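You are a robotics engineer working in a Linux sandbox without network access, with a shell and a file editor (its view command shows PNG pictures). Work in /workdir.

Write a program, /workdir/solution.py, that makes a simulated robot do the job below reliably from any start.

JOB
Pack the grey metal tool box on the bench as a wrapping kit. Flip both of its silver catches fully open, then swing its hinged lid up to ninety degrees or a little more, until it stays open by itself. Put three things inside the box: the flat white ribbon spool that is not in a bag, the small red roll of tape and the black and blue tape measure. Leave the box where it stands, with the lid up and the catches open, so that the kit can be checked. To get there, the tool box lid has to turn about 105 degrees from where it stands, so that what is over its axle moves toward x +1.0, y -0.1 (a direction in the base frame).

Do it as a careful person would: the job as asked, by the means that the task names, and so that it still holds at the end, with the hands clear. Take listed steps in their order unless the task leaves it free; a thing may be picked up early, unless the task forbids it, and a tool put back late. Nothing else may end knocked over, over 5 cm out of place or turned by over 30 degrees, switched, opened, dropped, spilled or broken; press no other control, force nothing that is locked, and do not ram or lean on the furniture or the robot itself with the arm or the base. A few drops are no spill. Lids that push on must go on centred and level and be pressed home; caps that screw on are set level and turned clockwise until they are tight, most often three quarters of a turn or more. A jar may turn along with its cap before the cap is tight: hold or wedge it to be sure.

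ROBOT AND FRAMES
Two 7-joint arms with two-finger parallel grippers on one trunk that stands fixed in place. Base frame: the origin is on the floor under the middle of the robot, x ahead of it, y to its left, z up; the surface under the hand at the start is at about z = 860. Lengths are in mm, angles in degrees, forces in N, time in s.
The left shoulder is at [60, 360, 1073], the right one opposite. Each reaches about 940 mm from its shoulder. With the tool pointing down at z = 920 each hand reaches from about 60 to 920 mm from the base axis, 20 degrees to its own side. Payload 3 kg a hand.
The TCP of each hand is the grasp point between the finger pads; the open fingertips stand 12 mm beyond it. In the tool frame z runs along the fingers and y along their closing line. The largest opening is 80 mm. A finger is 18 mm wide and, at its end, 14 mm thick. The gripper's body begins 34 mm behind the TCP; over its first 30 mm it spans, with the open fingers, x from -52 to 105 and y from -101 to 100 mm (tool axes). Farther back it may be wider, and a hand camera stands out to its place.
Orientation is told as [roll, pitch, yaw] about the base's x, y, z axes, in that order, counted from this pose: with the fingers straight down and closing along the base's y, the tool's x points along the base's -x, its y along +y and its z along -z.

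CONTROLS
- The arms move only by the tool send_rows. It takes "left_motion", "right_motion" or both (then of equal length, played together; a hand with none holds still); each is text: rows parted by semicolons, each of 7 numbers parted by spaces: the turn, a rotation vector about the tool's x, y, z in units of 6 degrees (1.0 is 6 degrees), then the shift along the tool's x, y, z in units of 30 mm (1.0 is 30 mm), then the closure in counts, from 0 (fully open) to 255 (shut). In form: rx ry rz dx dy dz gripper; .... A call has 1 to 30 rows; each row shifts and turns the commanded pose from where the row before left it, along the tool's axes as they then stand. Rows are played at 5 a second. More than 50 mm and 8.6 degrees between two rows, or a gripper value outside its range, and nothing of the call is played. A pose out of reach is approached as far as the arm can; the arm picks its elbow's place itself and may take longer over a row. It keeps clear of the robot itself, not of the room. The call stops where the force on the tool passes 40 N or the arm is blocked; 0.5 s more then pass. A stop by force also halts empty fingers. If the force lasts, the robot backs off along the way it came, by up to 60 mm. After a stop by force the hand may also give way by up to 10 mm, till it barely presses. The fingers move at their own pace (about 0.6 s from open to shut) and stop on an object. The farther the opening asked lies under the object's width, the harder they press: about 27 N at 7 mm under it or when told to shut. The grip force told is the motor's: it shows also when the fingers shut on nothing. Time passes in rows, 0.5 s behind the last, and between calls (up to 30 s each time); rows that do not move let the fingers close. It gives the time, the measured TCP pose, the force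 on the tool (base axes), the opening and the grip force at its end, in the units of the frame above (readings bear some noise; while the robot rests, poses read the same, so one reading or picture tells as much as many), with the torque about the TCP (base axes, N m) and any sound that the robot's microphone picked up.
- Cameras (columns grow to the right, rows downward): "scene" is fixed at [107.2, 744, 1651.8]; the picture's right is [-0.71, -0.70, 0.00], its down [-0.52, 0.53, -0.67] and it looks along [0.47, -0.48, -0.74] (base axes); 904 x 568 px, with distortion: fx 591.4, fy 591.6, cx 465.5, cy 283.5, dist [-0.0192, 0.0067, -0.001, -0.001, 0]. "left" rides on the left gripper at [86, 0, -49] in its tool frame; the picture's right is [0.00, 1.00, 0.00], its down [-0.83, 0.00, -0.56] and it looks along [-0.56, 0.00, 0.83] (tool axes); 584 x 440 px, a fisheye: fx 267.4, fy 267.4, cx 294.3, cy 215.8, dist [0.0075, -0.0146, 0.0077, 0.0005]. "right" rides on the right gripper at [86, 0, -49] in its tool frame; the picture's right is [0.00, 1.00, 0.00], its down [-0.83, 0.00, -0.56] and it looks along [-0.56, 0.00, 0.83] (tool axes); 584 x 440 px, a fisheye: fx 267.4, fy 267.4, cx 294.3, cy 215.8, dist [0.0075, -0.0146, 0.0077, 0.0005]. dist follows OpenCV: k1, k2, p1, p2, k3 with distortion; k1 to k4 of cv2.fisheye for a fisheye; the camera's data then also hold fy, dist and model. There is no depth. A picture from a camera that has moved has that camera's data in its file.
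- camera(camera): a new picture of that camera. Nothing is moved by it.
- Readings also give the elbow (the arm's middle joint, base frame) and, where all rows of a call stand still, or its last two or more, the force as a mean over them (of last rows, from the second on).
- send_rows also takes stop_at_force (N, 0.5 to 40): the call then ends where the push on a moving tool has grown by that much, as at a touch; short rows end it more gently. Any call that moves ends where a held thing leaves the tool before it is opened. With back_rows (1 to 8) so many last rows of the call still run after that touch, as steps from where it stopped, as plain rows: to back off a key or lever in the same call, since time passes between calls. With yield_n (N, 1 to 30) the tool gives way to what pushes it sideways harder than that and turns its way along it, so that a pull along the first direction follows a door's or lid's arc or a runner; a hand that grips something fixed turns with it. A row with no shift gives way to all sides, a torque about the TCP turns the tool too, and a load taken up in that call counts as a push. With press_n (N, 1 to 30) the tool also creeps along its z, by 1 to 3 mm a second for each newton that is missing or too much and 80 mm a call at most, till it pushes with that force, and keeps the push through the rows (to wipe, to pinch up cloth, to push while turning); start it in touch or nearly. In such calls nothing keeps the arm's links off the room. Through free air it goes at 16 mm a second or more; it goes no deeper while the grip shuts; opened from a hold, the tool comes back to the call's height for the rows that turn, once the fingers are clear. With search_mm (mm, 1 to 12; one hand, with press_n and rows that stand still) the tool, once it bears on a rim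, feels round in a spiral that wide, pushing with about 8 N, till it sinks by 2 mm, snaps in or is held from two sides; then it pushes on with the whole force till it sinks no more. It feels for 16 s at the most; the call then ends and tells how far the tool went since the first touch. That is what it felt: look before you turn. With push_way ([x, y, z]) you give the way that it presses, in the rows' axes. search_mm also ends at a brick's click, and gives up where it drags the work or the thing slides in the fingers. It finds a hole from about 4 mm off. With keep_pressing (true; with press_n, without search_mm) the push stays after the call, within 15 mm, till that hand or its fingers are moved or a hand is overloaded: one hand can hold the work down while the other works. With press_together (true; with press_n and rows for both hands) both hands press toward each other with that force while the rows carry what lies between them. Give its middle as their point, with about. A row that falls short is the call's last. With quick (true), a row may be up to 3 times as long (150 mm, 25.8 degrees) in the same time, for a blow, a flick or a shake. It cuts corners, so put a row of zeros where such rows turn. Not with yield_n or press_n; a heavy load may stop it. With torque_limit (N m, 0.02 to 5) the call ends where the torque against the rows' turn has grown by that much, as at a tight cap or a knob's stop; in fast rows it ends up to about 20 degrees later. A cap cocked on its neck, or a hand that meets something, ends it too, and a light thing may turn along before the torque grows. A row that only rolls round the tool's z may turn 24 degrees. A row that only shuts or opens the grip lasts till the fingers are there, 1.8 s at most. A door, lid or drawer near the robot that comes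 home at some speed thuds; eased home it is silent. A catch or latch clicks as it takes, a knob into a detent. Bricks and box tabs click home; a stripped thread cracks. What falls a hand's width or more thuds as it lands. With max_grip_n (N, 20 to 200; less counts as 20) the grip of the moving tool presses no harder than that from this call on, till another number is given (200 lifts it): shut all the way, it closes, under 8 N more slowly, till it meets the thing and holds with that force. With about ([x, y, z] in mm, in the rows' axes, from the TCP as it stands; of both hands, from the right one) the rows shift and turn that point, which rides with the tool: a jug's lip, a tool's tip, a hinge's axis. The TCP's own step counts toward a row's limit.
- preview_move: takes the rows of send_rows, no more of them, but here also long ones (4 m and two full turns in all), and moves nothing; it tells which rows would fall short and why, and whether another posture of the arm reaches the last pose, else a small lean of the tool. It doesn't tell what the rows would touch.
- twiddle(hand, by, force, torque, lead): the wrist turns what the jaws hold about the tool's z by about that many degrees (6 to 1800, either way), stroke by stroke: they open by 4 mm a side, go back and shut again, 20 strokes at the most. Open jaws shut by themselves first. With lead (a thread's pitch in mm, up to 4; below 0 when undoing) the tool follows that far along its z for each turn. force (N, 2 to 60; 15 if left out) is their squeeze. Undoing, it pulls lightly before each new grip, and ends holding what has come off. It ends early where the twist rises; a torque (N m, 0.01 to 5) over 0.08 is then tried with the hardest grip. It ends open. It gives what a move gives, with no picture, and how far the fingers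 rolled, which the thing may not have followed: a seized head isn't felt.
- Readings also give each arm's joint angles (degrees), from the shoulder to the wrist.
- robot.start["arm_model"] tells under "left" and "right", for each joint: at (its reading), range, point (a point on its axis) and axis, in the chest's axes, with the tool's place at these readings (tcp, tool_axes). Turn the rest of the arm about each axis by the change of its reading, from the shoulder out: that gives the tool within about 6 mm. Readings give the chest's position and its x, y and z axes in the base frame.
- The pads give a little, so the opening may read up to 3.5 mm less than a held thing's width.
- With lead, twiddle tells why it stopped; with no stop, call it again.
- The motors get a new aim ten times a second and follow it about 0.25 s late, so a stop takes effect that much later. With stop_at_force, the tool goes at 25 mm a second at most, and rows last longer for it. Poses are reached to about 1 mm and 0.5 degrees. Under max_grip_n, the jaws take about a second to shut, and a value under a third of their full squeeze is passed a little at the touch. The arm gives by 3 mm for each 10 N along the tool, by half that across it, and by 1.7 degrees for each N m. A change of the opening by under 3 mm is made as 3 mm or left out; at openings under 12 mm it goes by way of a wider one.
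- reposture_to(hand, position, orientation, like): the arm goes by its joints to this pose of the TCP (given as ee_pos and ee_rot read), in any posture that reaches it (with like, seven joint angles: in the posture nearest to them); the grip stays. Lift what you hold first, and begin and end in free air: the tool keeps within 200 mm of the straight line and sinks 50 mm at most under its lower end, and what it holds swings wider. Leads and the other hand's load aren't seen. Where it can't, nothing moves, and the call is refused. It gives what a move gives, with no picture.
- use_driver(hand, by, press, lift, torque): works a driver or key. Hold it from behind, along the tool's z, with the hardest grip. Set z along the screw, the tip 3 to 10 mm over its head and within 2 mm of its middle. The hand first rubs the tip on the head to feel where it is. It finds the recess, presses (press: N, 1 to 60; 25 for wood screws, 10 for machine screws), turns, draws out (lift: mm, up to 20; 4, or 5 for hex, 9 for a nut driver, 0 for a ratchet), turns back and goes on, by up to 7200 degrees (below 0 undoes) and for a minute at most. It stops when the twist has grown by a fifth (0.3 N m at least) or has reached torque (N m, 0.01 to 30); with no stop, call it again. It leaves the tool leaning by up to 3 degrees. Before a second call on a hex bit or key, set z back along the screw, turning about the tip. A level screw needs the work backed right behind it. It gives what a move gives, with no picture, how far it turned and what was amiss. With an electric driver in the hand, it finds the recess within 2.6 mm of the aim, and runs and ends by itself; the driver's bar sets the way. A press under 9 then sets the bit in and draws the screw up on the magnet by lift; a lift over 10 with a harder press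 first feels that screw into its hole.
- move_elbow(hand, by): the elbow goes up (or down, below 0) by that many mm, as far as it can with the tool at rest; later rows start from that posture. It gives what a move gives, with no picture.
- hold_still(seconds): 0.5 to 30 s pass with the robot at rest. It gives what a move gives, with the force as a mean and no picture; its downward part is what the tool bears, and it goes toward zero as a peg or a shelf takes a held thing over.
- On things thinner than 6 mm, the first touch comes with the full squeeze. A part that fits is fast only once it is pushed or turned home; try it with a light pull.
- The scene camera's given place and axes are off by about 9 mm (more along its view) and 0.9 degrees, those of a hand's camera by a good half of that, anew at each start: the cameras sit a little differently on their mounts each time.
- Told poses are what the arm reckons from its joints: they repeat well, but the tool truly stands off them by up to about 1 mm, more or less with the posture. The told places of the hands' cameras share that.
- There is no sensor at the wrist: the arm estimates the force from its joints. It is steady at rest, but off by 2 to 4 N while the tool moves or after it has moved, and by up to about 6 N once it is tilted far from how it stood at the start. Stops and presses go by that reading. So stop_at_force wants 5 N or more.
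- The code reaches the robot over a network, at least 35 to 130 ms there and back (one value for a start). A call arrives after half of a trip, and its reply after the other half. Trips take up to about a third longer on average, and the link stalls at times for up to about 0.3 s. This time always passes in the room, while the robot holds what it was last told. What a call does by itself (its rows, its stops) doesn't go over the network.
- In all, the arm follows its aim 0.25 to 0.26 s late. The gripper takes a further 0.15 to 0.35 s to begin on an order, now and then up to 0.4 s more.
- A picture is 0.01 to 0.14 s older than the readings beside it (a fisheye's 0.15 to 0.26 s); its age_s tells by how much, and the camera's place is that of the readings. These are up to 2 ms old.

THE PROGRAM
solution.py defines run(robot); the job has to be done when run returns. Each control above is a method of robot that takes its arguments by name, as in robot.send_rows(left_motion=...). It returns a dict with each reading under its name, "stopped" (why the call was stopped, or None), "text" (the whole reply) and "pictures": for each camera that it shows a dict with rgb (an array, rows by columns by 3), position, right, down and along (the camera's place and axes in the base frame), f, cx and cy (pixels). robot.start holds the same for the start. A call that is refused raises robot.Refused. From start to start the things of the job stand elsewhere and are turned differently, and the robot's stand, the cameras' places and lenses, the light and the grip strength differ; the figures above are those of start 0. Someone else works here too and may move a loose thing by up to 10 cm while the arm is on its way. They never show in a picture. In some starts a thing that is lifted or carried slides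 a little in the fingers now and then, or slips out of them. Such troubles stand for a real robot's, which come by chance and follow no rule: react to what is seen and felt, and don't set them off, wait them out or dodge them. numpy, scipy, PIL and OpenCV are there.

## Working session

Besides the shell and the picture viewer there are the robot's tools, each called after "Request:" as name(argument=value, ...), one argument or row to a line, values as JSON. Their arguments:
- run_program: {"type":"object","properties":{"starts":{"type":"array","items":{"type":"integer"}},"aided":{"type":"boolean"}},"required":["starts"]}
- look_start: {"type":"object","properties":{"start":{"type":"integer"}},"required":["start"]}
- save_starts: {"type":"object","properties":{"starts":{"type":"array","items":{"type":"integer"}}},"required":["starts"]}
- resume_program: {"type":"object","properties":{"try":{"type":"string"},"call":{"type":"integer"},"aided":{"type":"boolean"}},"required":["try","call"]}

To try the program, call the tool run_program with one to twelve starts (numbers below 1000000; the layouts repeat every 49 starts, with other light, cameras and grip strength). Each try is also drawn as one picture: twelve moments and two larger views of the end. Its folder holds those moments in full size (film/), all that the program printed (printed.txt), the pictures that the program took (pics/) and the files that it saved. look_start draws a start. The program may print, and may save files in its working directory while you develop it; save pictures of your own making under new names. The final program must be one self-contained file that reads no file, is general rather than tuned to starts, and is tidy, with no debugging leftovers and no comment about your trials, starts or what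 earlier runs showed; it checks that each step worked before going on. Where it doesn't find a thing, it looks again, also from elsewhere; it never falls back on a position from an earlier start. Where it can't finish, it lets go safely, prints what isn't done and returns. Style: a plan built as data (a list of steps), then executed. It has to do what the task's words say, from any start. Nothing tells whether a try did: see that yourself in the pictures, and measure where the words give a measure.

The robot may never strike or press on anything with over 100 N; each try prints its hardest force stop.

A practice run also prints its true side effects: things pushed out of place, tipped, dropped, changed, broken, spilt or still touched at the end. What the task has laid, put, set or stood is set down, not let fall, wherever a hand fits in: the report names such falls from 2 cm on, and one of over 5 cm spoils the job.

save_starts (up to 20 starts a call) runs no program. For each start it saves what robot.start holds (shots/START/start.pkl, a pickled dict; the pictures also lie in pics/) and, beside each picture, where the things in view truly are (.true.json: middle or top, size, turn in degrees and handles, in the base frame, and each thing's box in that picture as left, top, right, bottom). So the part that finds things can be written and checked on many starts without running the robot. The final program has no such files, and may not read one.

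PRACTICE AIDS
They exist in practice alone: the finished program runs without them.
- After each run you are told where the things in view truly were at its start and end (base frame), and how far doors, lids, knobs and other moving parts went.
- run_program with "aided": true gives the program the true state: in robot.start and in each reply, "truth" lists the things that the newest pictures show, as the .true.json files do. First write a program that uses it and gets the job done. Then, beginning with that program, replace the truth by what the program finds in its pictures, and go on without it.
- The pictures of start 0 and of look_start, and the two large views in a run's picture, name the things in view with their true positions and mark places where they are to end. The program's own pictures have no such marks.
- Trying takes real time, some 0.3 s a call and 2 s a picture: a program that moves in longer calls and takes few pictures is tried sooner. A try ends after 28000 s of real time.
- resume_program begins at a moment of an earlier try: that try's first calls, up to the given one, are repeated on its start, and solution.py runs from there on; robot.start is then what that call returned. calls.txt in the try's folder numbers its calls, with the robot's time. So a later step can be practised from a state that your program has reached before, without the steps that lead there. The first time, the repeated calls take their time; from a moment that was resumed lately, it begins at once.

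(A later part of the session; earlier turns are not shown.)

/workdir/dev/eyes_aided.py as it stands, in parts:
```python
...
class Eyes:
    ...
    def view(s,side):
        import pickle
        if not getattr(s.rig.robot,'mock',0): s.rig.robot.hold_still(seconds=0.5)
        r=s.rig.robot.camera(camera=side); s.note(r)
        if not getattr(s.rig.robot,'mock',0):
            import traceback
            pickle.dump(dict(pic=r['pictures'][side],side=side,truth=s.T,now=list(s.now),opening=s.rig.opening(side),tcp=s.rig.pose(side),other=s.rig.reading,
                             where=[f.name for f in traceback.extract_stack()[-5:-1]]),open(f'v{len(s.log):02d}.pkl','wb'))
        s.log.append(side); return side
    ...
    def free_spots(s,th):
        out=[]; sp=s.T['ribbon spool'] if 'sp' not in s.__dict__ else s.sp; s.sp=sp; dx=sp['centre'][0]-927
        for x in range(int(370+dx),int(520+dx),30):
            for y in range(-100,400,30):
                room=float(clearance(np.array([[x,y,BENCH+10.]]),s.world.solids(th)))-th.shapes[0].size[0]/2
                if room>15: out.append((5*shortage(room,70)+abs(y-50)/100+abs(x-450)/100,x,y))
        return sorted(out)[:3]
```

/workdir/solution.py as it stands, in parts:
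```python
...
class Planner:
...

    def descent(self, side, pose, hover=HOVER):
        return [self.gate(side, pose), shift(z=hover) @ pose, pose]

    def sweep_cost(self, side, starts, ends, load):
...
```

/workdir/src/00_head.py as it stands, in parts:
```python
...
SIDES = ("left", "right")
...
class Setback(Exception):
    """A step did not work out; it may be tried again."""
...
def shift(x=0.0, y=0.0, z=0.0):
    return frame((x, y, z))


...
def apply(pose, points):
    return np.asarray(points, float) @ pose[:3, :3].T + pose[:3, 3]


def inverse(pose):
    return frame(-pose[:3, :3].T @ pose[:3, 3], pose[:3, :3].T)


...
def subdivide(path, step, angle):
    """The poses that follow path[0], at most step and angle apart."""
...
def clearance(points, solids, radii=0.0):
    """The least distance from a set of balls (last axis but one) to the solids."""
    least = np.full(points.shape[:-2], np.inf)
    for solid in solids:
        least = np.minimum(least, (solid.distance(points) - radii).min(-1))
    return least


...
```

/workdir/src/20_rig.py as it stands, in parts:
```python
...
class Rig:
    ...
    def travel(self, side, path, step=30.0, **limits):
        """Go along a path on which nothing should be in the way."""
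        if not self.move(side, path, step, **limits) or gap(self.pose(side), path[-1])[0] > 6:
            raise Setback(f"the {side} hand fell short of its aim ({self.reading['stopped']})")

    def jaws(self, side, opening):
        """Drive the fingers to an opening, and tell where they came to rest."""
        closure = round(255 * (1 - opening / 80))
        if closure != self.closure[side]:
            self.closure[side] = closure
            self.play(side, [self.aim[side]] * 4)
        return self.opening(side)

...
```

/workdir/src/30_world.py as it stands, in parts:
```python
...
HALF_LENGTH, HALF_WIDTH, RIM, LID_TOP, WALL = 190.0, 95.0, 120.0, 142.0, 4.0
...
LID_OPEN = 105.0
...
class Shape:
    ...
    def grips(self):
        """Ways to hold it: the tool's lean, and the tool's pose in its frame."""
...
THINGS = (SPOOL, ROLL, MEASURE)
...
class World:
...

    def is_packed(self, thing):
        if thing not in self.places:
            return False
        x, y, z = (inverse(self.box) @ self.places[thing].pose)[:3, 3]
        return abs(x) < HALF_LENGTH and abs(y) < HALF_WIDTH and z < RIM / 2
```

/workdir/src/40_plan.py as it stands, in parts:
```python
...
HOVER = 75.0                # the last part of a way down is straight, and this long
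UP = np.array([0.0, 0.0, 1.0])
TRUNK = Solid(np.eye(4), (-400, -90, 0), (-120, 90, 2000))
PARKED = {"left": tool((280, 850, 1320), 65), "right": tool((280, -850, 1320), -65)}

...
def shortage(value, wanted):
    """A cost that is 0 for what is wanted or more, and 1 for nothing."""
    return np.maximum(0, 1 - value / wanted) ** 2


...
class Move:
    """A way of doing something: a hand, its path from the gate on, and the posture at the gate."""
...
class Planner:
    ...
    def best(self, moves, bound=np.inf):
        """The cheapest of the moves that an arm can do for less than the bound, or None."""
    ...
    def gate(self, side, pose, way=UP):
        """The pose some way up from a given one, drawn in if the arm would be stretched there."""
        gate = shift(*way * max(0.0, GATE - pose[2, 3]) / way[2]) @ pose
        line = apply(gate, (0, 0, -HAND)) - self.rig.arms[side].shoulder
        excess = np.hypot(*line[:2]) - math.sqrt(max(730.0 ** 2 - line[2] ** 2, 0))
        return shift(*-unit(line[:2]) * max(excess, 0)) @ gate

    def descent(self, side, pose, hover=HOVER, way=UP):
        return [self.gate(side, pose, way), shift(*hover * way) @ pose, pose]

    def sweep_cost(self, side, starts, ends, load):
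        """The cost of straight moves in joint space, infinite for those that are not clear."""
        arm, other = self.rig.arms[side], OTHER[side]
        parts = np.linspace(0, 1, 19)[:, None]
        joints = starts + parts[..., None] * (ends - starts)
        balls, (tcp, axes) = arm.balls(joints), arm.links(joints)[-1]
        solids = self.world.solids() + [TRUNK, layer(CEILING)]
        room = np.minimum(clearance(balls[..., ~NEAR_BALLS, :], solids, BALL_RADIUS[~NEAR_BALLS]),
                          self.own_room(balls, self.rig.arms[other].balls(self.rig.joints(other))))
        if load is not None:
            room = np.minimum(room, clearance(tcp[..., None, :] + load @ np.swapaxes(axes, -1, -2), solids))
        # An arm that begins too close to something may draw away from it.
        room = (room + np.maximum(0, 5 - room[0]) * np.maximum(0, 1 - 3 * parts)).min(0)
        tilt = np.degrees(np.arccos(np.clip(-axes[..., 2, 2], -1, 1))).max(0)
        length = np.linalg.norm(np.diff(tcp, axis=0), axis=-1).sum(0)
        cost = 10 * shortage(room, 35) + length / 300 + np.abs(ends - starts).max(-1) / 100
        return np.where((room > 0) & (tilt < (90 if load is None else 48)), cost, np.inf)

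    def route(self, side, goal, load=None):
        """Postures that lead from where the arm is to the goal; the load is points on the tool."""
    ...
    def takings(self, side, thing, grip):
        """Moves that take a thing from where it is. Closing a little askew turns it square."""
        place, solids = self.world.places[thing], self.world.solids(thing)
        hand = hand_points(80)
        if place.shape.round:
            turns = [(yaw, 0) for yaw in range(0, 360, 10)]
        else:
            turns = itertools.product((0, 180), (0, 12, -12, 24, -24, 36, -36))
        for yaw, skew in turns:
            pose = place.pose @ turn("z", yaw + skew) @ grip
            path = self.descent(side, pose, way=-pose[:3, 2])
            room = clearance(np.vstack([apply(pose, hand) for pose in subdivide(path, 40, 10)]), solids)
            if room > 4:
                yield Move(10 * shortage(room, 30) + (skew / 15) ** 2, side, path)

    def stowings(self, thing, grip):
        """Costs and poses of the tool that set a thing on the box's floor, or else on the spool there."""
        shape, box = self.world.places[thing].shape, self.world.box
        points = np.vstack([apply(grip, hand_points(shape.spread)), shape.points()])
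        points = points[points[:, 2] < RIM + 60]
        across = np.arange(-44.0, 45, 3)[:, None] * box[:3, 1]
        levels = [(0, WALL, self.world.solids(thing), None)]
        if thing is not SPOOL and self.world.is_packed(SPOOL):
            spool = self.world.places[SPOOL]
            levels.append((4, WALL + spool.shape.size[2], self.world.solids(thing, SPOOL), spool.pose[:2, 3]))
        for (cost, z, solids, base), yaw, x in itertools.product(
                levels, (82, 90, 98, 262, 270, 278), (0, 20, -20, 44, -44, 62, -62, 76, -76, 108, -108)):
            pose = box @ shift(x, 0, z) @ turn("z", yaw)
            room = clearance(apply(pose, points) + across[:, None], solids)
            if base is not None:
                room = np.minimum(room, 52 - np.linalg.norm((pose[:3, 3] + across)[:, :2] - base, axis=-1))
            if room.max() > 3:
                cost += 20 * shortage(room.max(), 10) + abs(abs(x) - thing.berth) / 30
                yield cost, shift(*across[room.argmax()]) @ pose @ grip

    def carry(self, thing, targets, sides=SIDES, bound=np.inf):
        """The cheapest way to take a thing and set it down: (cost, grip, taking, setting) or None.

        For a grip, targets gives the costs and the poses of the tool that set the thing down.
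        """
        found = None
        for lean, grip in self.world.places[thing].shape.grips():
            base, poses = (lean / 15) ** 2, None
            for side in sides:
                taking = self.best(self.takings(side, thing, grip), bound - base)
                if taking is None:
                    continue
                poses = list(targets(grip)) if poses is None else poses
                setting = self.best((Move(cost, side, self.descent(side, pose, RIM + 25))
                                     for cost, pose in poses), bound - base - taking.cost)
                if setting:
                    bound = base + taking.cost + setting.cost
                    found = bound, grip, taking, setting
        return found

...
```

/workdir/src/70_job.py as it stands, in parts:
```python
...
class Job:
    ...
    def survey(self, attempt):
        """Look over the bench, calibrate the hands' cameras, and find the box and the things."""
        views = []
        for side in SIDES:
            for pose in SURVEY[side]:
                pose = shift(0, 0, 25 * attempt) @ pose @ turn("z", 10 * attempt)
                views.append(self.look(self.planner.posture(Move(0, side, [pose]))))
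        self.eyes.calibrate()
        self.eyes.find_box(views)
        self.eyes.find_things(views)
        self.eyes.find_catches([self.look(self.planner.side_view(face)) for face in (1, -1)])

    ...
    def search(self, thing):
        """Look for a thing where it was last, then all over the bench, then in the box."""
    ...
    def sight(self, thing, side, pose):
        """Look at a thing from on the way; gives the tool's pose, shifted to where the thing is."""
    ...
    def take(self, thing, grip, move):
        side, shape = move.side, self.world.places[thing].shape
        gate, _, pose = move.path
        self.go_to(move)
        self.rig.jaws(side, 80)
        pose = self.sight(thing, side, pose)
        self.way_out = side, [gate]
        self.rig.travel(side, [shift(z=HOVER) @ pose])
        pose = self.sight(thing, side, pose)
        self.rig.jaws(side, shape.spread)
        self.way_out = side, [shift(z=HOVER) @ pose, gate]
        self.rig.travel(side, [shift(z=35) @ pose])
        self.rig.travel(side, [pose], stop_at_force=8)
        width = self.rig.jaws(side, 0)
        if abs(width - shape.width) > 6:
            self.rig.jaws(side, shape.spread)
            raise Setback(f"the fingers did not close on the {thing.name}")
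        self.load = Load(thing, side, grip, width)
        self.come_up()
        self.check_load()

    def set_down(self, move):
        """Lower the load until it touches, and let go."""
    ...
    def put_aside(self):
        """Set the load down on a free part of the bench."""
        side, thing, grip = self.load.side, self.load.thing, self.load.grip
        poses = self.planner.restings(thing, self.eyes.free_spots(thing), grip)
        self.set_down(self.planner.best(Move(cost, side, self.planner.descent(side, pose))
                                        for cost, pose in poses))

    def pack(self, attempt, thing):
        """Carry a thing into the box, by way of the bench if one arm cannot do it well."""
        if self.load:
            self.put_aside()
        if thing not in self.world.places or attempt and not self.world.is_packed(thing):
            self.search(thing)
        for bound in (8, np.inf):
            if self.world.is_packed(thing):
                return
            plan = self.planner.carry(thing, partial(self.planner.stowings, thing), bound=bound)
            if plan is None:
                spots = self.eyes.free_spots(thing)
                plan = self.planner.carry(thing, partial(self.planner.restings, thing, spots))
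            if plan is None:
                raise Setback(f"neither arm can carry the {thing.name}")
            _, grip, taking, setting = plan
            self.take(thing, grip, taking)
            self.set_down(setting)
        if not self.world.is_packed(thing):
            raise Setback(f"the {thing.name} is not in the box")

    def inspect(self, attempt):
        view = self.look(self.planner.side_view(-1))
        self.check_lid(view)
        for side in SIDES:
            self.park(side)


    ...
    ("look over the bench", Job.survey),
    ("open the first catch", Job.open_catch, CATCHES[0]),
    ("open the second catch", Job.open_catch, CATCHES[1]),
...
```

```bash
cd /workdir && python3 - <<'EOF'
p='/workdir/src/40_plan.py'; s=open(p).read()
s=s.replace('''    def descent(self, side, pose, hover=HOVER, way=UP):
        return [self.gate(side, pose, way), shift(*hover * way) @ pose, pose]
''','''    def descent(self, side, pose, hover=HOVER):
        return [self.gate(side, pose), shift(z=hover) @ pose, pose]
''')
s=s.replace('''            path = self.descent(side, pose, way=-pose[:3, 2])
            room = clearance(np.vstack([apply(pose, hand) for pose in subdivide(path, 40, 10)]), solids)
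            if room > 4:
                yield Move(10 * shortage(room, 30) + (skew / 15) ** 2, side, path)
''','''            hover = pose @ shift(z=-HOVER)
            for cost, way in ((0, UP), (1, -pose[:3, 2])):
                path = [self.gate(side, hover, way), hover, pose]
                room = clearance(np.vstack([apply(p, hand) for p in subdivide(path, 40, 10)]), solids)
                if room > 4:
                    yield Move(cost + 10 * shortage(room, 30) + (skew / 15) ** 2, side, path)
                if room > 30:
                    break

    def effort(self, thing):
        """The cost of the easiest way to take a thing."""
        least = np.inf
        for (lean, grip), side in itertools.product(self.world.places[thing].shape.grips(), SIDES):
            base = (lean / 15) ** 2
            move = base < least and self.best(self.takings(side, thing, grip), least - base)
            least = base + move.cost if move else least
        return least
''')
s=s.replace('''        cost = 10 * shortage(room, 35) + length / 300 + np.abs(ends - starts).max(-1) / 100
''','''        cost = 10 * shortage(room, 35) + length / 300 + np.abs(ends - starts).max(-1) / 100
        if load is not None:
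            cost += np.maximum(0, BENCH_FRONT - tcp[..., 0]).mean(0) / 10
''')
s=s.replace("UP = np.array([0.0, 0.0, 1.0])\n","UP = np.array([0.0, 0.0, 1.0])\nBENCH_FRONT = 340.0         # nearer to the robot than this, a load may not be over the bench\n")
open(p,'w').write(s)
p='/workdir/src/70_job.py'; s=open(p).read()
s=s.replace('''        self.rig.travel(side, [shift(z=HOVER) @ pose])
        pose = self.sight(thing, side, pose)
        self.rig.jaws(side, shape.spread)
        self.way_out = side, [shift(z=HOVER) @ pose, gate]
        self.rig.travel(side, [shift(z=35) @ pose])
''','''        self.rig.travel(side, [pose @ shift(z=-HOVER)])
        pose = self.sight(thing, side, pose)
        self.rig.jaws(side, shape.spread)
        self.way_out = side, [pose @ shift(z=-HOVER), gate]
        self.rig.travel(side, [pose @ shift(z=-45)])
''')
a=s.index("    def pack(self"); b=s.index("    def inspect(")
s=s[:a]+'''    def carry(self, thing, plan):
        if plan is None:
            raise Setback(f"neither arm can carry the {thing.name}")
        grip, taking, setting = plan
        self.take(thing, grip, taking)
        self.set_down(setting)

    def shift_aside(self, thing):
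        """Move a thing to a free part of the bench, where both arms get at it."""
        spots = self.eyes.free_spots(thing)
        self.carry(thing, self.planner.carry(thing, partial(self.planner.restings, thing, spots)))

    def prepare(self, attempt, thing):
        """Have empty hands, and know where a thing is."""
        if self.load:
            self.put_aside()
        if thing not in self.world.places or attempt and not self.world.is_packed(thing):
            self.search(thing)

    def clear_lid(self, attempt):
        """Take away the things that the raised lid would put out of reach."""
        raised = Planner(self.rig, replace(self.world, lid=LID_OPEN))
        for thing in THINGS:
            if thing in self.world.places and self.world.is_behind_box(thing):
                self.prepare(attempt, thing)
                if raised.effort(thing) > self.planner.effort(thing) + 3:
                    self.shift_aside(thing)

    def pack(self, attempt, thing):
        """Carry a thing into the box, by way of the bench if one arm cannot do it well."""
        self.prepare(attempt, thing)
        if not self.world.is_packed(thing):
            stowings = partial(self.planner.stowings, thing)
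            plan = self.planner.carry(thing, stowings, bound=8)
            if plan is None:
                self.shift_aside(thing)
                plan = self.planner.carry(thing, stowings)
            self.carry(thing, plan)
        if not self.world.is_packed(thing):
            raise Setback(f"the {thing.name} is not in the box")

'''+s[b:]
s=s.replace('''    ("open the first catch"''','''    ("make room for the lid", Job.clear_lid),
    ("open the first catch"''')
open(p,'w').write(s)
p='/workdir/src/40_plan.py'; s=open(p).read()
s=s.replace("found = bound, grip, taking, setting","found = grip, taking, setting").replace("(cost, grip, taking, setting)","(grip, taking, setting)")
s=s.replace("def carry(self, thing, targets, sides=SIDES, bound=np.inf)","def carry(self, thing, targets, bound=np.inf)").replace("            for side in sides:\n                taking = self.best","            for side in SIDES:\n                taking = base < bound and self.best").replace("                if taking is None:\n                    continue\n                poses","                if not taking:\n                    continue\n                poses")
open(p,'w').write(s)
p='/workdir/src/30_world.py'; s=open(p).read()
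a=s.index("    def is_packed(")
s=s[:a]+'''    def in_box_frame(self, thing):
        return (inverse(self.box) @ self.places[thing].pose)[:3, 3]

    def is_packed(self, thing):
        x, y, z = self.in_box_frame(thing)
        return abs(x) < HALF_LENGTH and abs(y) < HALF_WIDTH and z < RIM / 2

    def is_behind_box(self, thing):
        x, y, _ = self.in_box_frame(thing)
        return abs(x) < HALF_LENGTH + 150 and 0 < y < HALF_WIDTH + 250
'''
open(p,'w').write(s)
EOF
cd dev; export OMP_NUM_THREADS=1; (timeout 570 python3 mock.py $(seq 0 2 48) > /tmp/a.txt 2>&1 & timeout 570 python3 mock.py $(seq 1 2 48) > /tmp/b.txt 2>&1; wait); cat /tmp/a.txt /tmp/b.txt | sort -n | cut -c1-250
```

```text
        -2.85843075,  69.69082171, 119.28637362]))
           ^^^^^^^^^^^^^^^^^^^^^^^^^^^^^^^
    assert m.arms[side].slack(m.q[side])>0,('slack',m.where(),m.q[side])
  File "/workdir/dev/mock.py", line 49, in send_rows
  File "<string>", line 305, in play
  File "<string>", line 316, in move
0 cpu 6s sim 164s calls 83 ['lrib l22', 'lins l22', 'rtap l0'] {} minx 324 []
AssertionError: ('slack', 'set_down', array([-85.81197488,  10.02780266, 104.3080378 , 108.99723694,
Traceback (most recent call last):
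1 cpu 15s sim 182s calls 96 ['lrib l0', 'rrib l15', 'rins l15', 'rtap l15'] {} minx 304 []
2 cpu 6s sim 161s calls 82 ['lrib l15', 'rins l15', 'rtap l0'] {'green': (14, 'take')} minx 251 []
3 cpu 11s sim 188s calls 98 ['lrib l43', 'rrib l15', 'rins l8', 'rtap l15'] {'strap': (4, 'take')} minx 379 []
4 cpu 6s sim 167s calls 84 ['lrib l22', 'lins l22', 'rtap l0'] {'strap': (7, 'take')} minx 330 []
5 cpu 11s sim 182s calls 96 ['lrib l0', 'rrib l15', 'rins l0', 'rtap l0'] {} minx 228 []
6 cpu 7s sim 161s calls 82 ['lrib l15', 'rins l8', 'rtap l15'] {'green': (14, 'take')} minx 308 []
7 cpu 6s sim 173s calls 86 ['lrib l15', 'rins l8', 'ltap l0'] {'strap': (-8, 'take')} minx 304 []
8 cpu 7s sim 164s calls 83 ['lrib l15', 'rins l8', 'rtap l8'] {'strap': (-4, 'take')} minx 289 []
9 cpu 12s sim 179s calls 95 ['lrib l0', 'rrib l15', 'rins l0', 'rtap l0'] {} minx 272 []
10 cpu 6s sim 164s calls 83 ['lrib l22', 'rins l0', 'rtap l0'] {'strap': (-4, 'take')} minx 278 []
11 cpu 6s sim 164s calls 83 ['lrib l22', 'rins l0', 'rtap l0'] {'strap': (-4, 'take')} minx 279 []
12 cpu 7s sim 176s calls 87 ['lrib l22', 'lins l22', 'rtap l0'] {'strap': (-4, 'take')} minx 278 []
13 cpu 7s sim 167s calls 84 ['lrib l22', 'rins l15', 'rtap l0'] {'strap': (7, 'take')} minx 299 []
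14 cpu 9s sim 167s calls 84 ['lrib l15', 'rins l8', 'rtap l15'] {'strap': (-4, 'take')} minx 220 []
15 cpu 11s sim 164s calls 83 ['lrib l0', 'rins l8', 'rtap l15'] {} minx 356 []
16 cpu 5s sim 152s calls 79 ['lrib l15', 'rins l15', 'rtap l0'] {'strap': (-7, 'take')} minx 296 []
17 cpu 5s sim 155s calls 80 ['lrib l22', 'rins l0', 'rtap l0'] {'strap': (7, 'take')} minx 417 []
18 cpu 5s sim 161s calls 82 ['lrib l15', 'rins l0', 'rtap l0'] {'strap': (-7, 'take')} minx 267 []
19 cpu 8s sim 167s calls 84 ['lrib l22', 'lins l22', 'rtap l0'] {'green': (-5, 'take')} minx 333 []
20 cpu 13s sim 185s calls 97 ['lrib l0', 'rrib l15', 'rins l0', 'rtap l15'] {} minx 296 []
21 cpu 27s sim 211s calls 111 ['lrib l22', 'rrib l22', 'lins l15', 'rins l22', 'rtap l29'] {'green': (-6, 'take')} minx 342 []
22 cpu 6s sim 176s calls 87 ['lrib l15', 'rins l0', 'ltap l0'] {'strap': (-4, 'take')} minx 278 []
23 cpu 5s sim 173s calls 86 ['lrib l15', 'rins l15', 'ltap l0'] {'green': (14, 'take')} minx 358 []
24 cpu 16s sim 200s calls 102 ['lrib l22', 'rrib l15', 'rins l22', 'rtap l15'] {} minx 317 []
25 cpu 9s sim 182s calls 89 ['lrib l15', 'rins l22', 'rtap l0'] {'strap': (13, 'take')} minx 218 []
26 cpu 7s sim 170s calls 85 ['lrib l22', 'rins l8', 'rtap l0'] {} minx 311 []
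27 cpu 14s sim 219s calls 114 ['lrib l22', 'rrib l15', 'lins l8', 'rins l0', 'rtap l0'] {'scanner': (12, 'open_catch'), 'green': (-6, 'take')} minx 334 []
28 cpu 8s sim 161s calls 82 ['lrib l15', 'rins l22', 'rtap l0'] {'green': (14, 'take')} minx 243 []
29 cpu 21s sim 247s calls 123 ['ltap l0', 'lrib l22', 'rins l0', 'lins l15', 'rtap l22'] {'green': (-6, 'take')} minx 295 []
30 cpu 4s sim 158s calls 81 ['lrib l15', 'rins l0', 'rtap l0'] {'strap': (-4, 'take')} minx 392 []
31 cpu 28s sim 262s calls 135 ['ltap l0', 'lrib l22', 'rrib l22', 'lins l8', 'rins l29', 'rtap l29'] {'strap': (7, 'take')} minx 393 []
32 cpu 10s sim 182s calls 96 ['lrib l0', 'rrib l15', 'rins l0', 'rtap l0'] {'green': (5, 'take')} minx 303 []
33 cpu 15s sim 215s calls 107 ['ltap l0', 'lrib l22', 'lins l15', 'rtap l29'] {'strap': (-4, 'take')} minx 292 []
34 cpu 22s sim 192s calls 98 ['lrib l15', 'lins l29', 'rins l22', 'rtap l15'] {'strap': (-4, 'take')} minx 124 []
35 cpu 11s sim 185s calls 97 ['lrib l0', 'rrib l15', 'rins l15', 'rtap l0'] {} minx 277 []
36 cpu 9s sim 173s calls 86 ['lrib l15', 'rins l8', 'rtap l0'] {'strap': (13, 'take')} minx 261 []
37 cpu 7s sim 169s calls 85 ['lrib l15', 'rins l0', 'rtap l0'] {'green': (14, 'take')} minx 221 []
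38 cpu 7s sim 184s calls 90 ['lrib l22', 'rins l0', 'rtap l0'] {'green': (-5, 'take')} minx 300 []
39 cpu 5s sim 172s calls 86 ['lrib l15', 'rins l0', 'rtap l0'] {'green': (14, 'take')} minx 285 []
40 cpu 9s sim 164s calls 83 ['lrib l22', 'lins l15', 'rtap l0'] {'strap': (7, 'take')} minx 341 []
41 cpu 11s sim 161s calls 82 ['lrib l15', 'lins l15', 'rtap l29'] {'strap': (-4, 'take')} minx 287 []
42 cpu 6s sim 154s calls 80 ['lrib l15', 'rins l15', 'rtap l8'] {'strap': (-4, 'take')} minx 270 []
43 cpu 18s sim 176s calls 94 ['lrib l15', 'rrib l22', 'rins l29', 'rtap l22'] {'green': (7, 'take')} minx 298 []
44 cpu 10s sim 208s calls 105 ['ltap l8', 'lrib l15', 'rins l22', 'ltap l0'] {'strap': (13, 'take')} minx 243 []
45 cpu 8s sim 174s calls 86 ['lrib l15', 'rins l0', 'rtap l8'] {'strap': (-4, 'take')} minx 296 []
46 cpu 10s sim 182s calls 89 ['lrib l15', 'rins l22', 'ltap l15'] {'strap': (-4, 'take')} minx 238 []
47 cpu 16s sim 176s calls 94 ['lrib l0', 'rrib l15', 'rins l22', 'rtap l15'] {} minx 237 []
48 cpu 7s sim 161s calls 82 ['lrib l22', 'rins l0', 'rtap l0'] {'green': (-5, 'take')} minx 289 []
```

```bash
cd /workdir && cat > dev/build_aided.sh <<'EOF'
cd /workdir && cat src/00_head.py src/10_arm.py src/20_rig.py src/30_world.py src/40_plan.py dev/eyes_aided.py src/70_job.py > solution.py
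EOF
sh dev/build_aided.sh; wc solution.py
```

```text
 1051  5772 48380 solution.py
```

Request:
run_program(
  starts=[0,3,21],
  aided=true,
)

```text
start 0: the program ran to its end; ended at 248 s after 108 calls; force stops 0; side effects: none; picture: runs/010_start0/film.png
truly, at the start (base frame, mm): left tool box catch middle [533.0, -19.0, 980.0], turned to 0.0 degrees (shut 0.0, open 80.0); right tool box catch middle [513.0, -258.0, 980.0], turned to 0.0 degrees (shut 0.0, open 80.0); tool box lid middle [626.0, -153.0, 1000.0], turned to -0.0 degrees (shut 0.0, open 105.0); ribbon spool middle [927.0, 447.0, 872.0], turned -90.0 degrees; insulating tape middle [324.0, 474.0, 869.0], turned 180.0 degrees; tool box middle [626.0, -153.0, 920.0], turned -95.0 degrees; tape measure middle [394.0, 330.0, 893.0], turned -91.0 degrees; small white box middle [698.0, 183.0, 890.0], turned -81.0 degrees; bagged tool handle middle [648.0, 322.0, 871.0], turned -54.0 degrees; barcode scanner trigger middle [868.0, -379.0, 985.0], turned to -0.0 degrees (shut 0.0, open 12.0); barcode scanner middle [880.0, -410.0, 956.0], turned -160.0 degrees; bagged spoon middle [685.0, 450.0, 867.0], turned -70.0 degrees; bagged pink case middle [854.0, 245.0, 876.0], turned -70.0 degrees; bagged strap middle [799.0, 372.0, 869.0], turned -78.0 degrees
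truly, at the end (base frame, mm): left tool box catch middle [534.0, -6.0, 959.0], turned to 80.0 degrees (shut 0.0, open 80.0); right tool box catch middle [513.0, -245.0, 959.0], turned to 80.0 degrees (shut 0.0, open 80.0); tool box lid middle [768.0, -165.0, 1069.0], turned to 105.0 degrees (shut 0.0, open 105.0); ribbon spool middle [646.0, -45.0, 876.0], turned -92.0 degrees; tool box top [626.0, -153.0, 864.0], turned -95.0 degrees; insulating tape middle [623.0, -229.0, 873.0], turned -63.0 degrees; tool box middle [626.0, -153.0, 920.0], turned -95.0 degrees; tape measure middle [583.0, -150.0, 897.0], turned 175.0 degrees
truly, parts that move: left tool box catch turns from 0 (shut) to 80 (open) degrees: 0 at the start, 0 to 80 on the way, 80 at the end; right tool box catch turns from 0 (shut) to 80 (open) degrees: 0 at the start, 0 to 80 on the way, 80 at the end; tool box lid turns from 0 (shut) to 105 (open) degrees: -0 at the start, -0 to 105 on the way, 105 at the end; barcode scanner trigger turns from 0 (shut) to 12 (open) degrees: -0 at the start, -0 to -0 on the way, -0 at the end; right carton flap turns from 0 (shut) to 190 (open) degrees: -0 at the start, -0 to -0 on the way, -0 at the end; parcel scale tare button slides from 0 (shut) to 2 (open) mm: -0 at the start, -0 to -0 on the way, -0 at the end; clamshell lid turns from 0 (shut) to 170 (open) degrees: -0 at the start, -0 to -0 on the way, -0 at the end; left carton flap turns from 0 (shut) to 190 (open) degrees: -0 at the start, -0 to -0 on the way, -0 at the end
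done: look over the bench 45.2
done: make room for the lid 45.2
done: open the first catch 64.7
done: open the second catch 85.0
done: raise the lid 116.3
done: pack the ribbon spool 160.1
done: pack the roll of tape 198.3
done: pack the tape measure 240.6
done: check the kit and withdraw 247.5

start 3: the program ran to its end; ended at 277 s after 126 calls; force stops 0; side effects: none; picture: runs/010_start3/film.png
truly, at the start (base frame, mm): left tool box catch middle [541.0, -322.0, 980.0], turned to 0.0 degrees (shut 0.0, open 80.0); right tool box catch middle [777.0, -368.0, 980.0], turned to 0.0 degrees (shut 0.0, open 80.0); tool box lid middle [685.0, -244.0, 1000.0], turned to -0.0 degrees (shut 0.0, open 105.0); ribbon spool middle [977.0, 396.0, 872.0], turned -90.0 degrees; insulating tape middle [509.0, 153.0, 869.0], turned 153.0 degrees; tool box middle [685.0, -244.0, 920.0], turned -11.0 degrees; tape measure middle [460.0, -20.0, 893.0], turned -114.0 degrees; parcel scale tare button middle [634.0, -615.0, 879.0], slid to -0.0 (shut 0.0, open 2.0); small white box middle [748.0, 133.0, 890.0], turned -81.0 degrees
truly, at the end (base frame, mm): left tool box catch middle [529.0, -319.0, 959.0], turned to 80.0 degrees (shut 0.0, open 80.0); right tool box catch middle [764.0, -366.0, 959.0], turned to 80.0 degrees (shut 0.0, open 80.0); tool box lid middle [713.0, -104.0, 1069.0], turned to 105.0 degrees (shut 0.0, open 105.0); ribbon spool middle [788.0, -272.0, 876.0], turned -176.0 degrees; tool box top [685.0, -244.0, 864.0], turned -11.0 degrees; insulating tape middle [613.0, -214.0, 873.0], turned 71.0 degrees; tool box middle [685.0, -244.0, 920.0], turned -11.0 degrees; tape measure middle [676.0, -282.0, 897.0],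 turned -109.0 degrees
truly, parts that move: left tool box catch turns from 0 (shut) to 80 (open) degrees: 0 at the start, 0 to 80 on the way, 80 at the end; right tool box catch turns from 0 (shut) to 80 (open) degrees: 0 at the start, 0 to 80 on the way, 80 at the end; tool box lid turns from 0 (shut) to 105 (open) degrees: -0 at the start, -0 to 105 on the way, 105 at the end; parcel scale tare button slides from 0 (shut) to 2 (open) mm: -0 at the start, -0 to -0 on the way, -0 at the end; barcode scanner trigger turns from 0 (shut) to 12 (open) degrees: -0 at the start, -0 to -0 on the way, -0 at the end; clamshell lid turns from 0 (shut) to 170 (open) degrees: -0 at the start, -0 to -0 on the way, -0 at the end; right carton flap turns from 0 (shut) to 190 (open) degrees: -0 at the start, -0 to -0 on the way, -0 at the end
done: look over the bench 45.6
done: make room for the lid 45.6
done: open the first catch 65.1
done: open the second catch 84.3
done: raise the lid 107.1
done: pack the ribbon spool 201.0
done: pack the roll of tape 237.3
done: pack the tape measure 271.0
done: check the kit and withdraw 276.6

start 21: the program ran to its end; ended at 330 s after 142 calls; force stops 0; side effects: none; picture: runs/010_start21/film.png
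truly, at the start (base frame, mm): left tool box catch middle [739.0, -360.0, 980.0], turned to 0.0 degrees (shut 0.0, open 80.0); right tool box catch middle [736.0, -120.0, 980.0], turned to 0.0 degrees (shut 0.0, open 80.0); tool box lid middle [633.0, -235.0, 1000.0], turned to -0.0 degrees (shut 0.0, open 105.0); ribbon spool middle [927.0, 347.0, 872.0], turned -90.0 degrees; insulating tape middle [362.0, 451.0, 869.0], turned 46.0 degrees; tool box middle [633.0, -235.0, 920.0], turned 91.0 degrees; tape measure middle [519.0, 97.0, 893.0], turned -103.0 degrees
truly, at the end (base frame, mm): left tool box catch middle [738.0, -372.0, 959.0], turned to 80.0 degrees (shut 0.0, open 80.0); right tool box catch middle [736.0, -132.0, 959.0], turned to 80.0 degrees (shut 0.0, open 80.0); tool box lid middle [489.0, -236.0, 1069.0], turned to 105.0 degrees (shut 0.0, open 105.0); ribbon spool middle [622.0, -343.0, 876.0], turned 72.0 degrees; tool box top [633.0, -235.0, 864.0], turned 91.0 degrees; insulating tape middle [635.0, -310.0, 897.0], turned 1.0 degrees; tool box middle [633.0, -235.0, 920.0], turned 91.0 degrees; tape measure middle [612.0, -216.0, 897.0], turned 173.0 degrees
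truly, parts that move: left tool box catch turns from 0 (shut) to 80 (open) degrees: 0 at the start, 0 to 80 on the way, 80 at the end; right tool box catch turns from 0 (shut) to 80 (open) degrees: 0 at the start, 0 to 80 on the way, 80 at the end; tool box lid turns from 0 (shut) to 105 (open) degrees: -0 at the start, -0 to 105 on the way, 105 at the end; barcode scanner trigger turns from 0 (shut) to 12 (open) degrees: -0 at the start, -0 to -0 on the way, -0 at the end; right carton flap turns from 0 (shut) to 190 (open) degrees: -0 at the start, -0 to -0 on the way, -0 at the end; terminal void key slides from 0 (shut) to 2 (open) mm: -0 at the start, -0 to -0 on the way, -0 at the end; terminal scrap key slides from 0 (shut) to 2 (open) mm: -0 at the start, -0 to -0 on the way, -0 at the end; left carton flap turns from 0 (shut) to 190 (open) degrees: -0 at the start, -0 to -0 on the way, -0 at the end
done: look over the bench 41.6
done: make room for the lid 41.6
done: open the first catch 61.0
done: open the second catch 81.0
done: raise the lid 110.3
done: pack the ribbon spool 204.6
done: pack the roll of tape 285.3
done: pack the tape measure 319.6
done: check the kit and withdraw 330.4
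```

View /workdir/runs/010_start21/film.png

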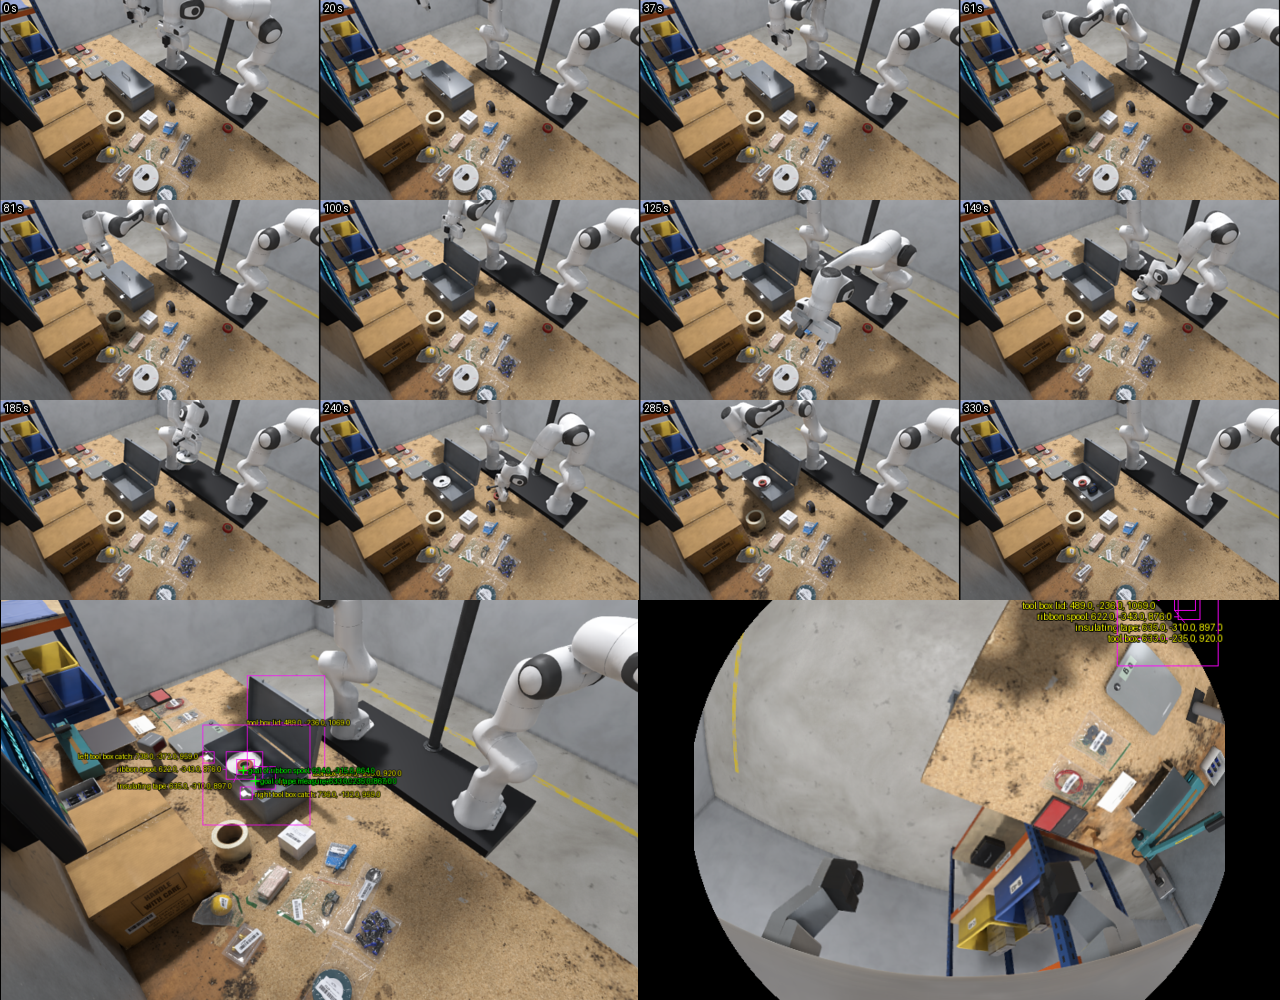

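```bash
ls /workdir/runs/010_start21/ | tr '\n' ' '; du -sh /workdir/runs/010_start21; df -h /workdir | tail -1
```

```text
calls.txt film film.png pics printed.txt solution.py 20M	/workdir/runs/010_start21
/dev/vda        252G  1.9G   80G   3% /
```

```bash
cd /workdir && sed -i "s/getattr(s.rig.robot,'mock',0)/type(s.rig.robot).__name__=='Mock'/g" dev/eyes_aided.py && sed -i 's/levels.append((4, WALL/levels.append((6, WALL/' src/40_plan.py && sh dev/build_aided.sh
```

```text
(no output)
```

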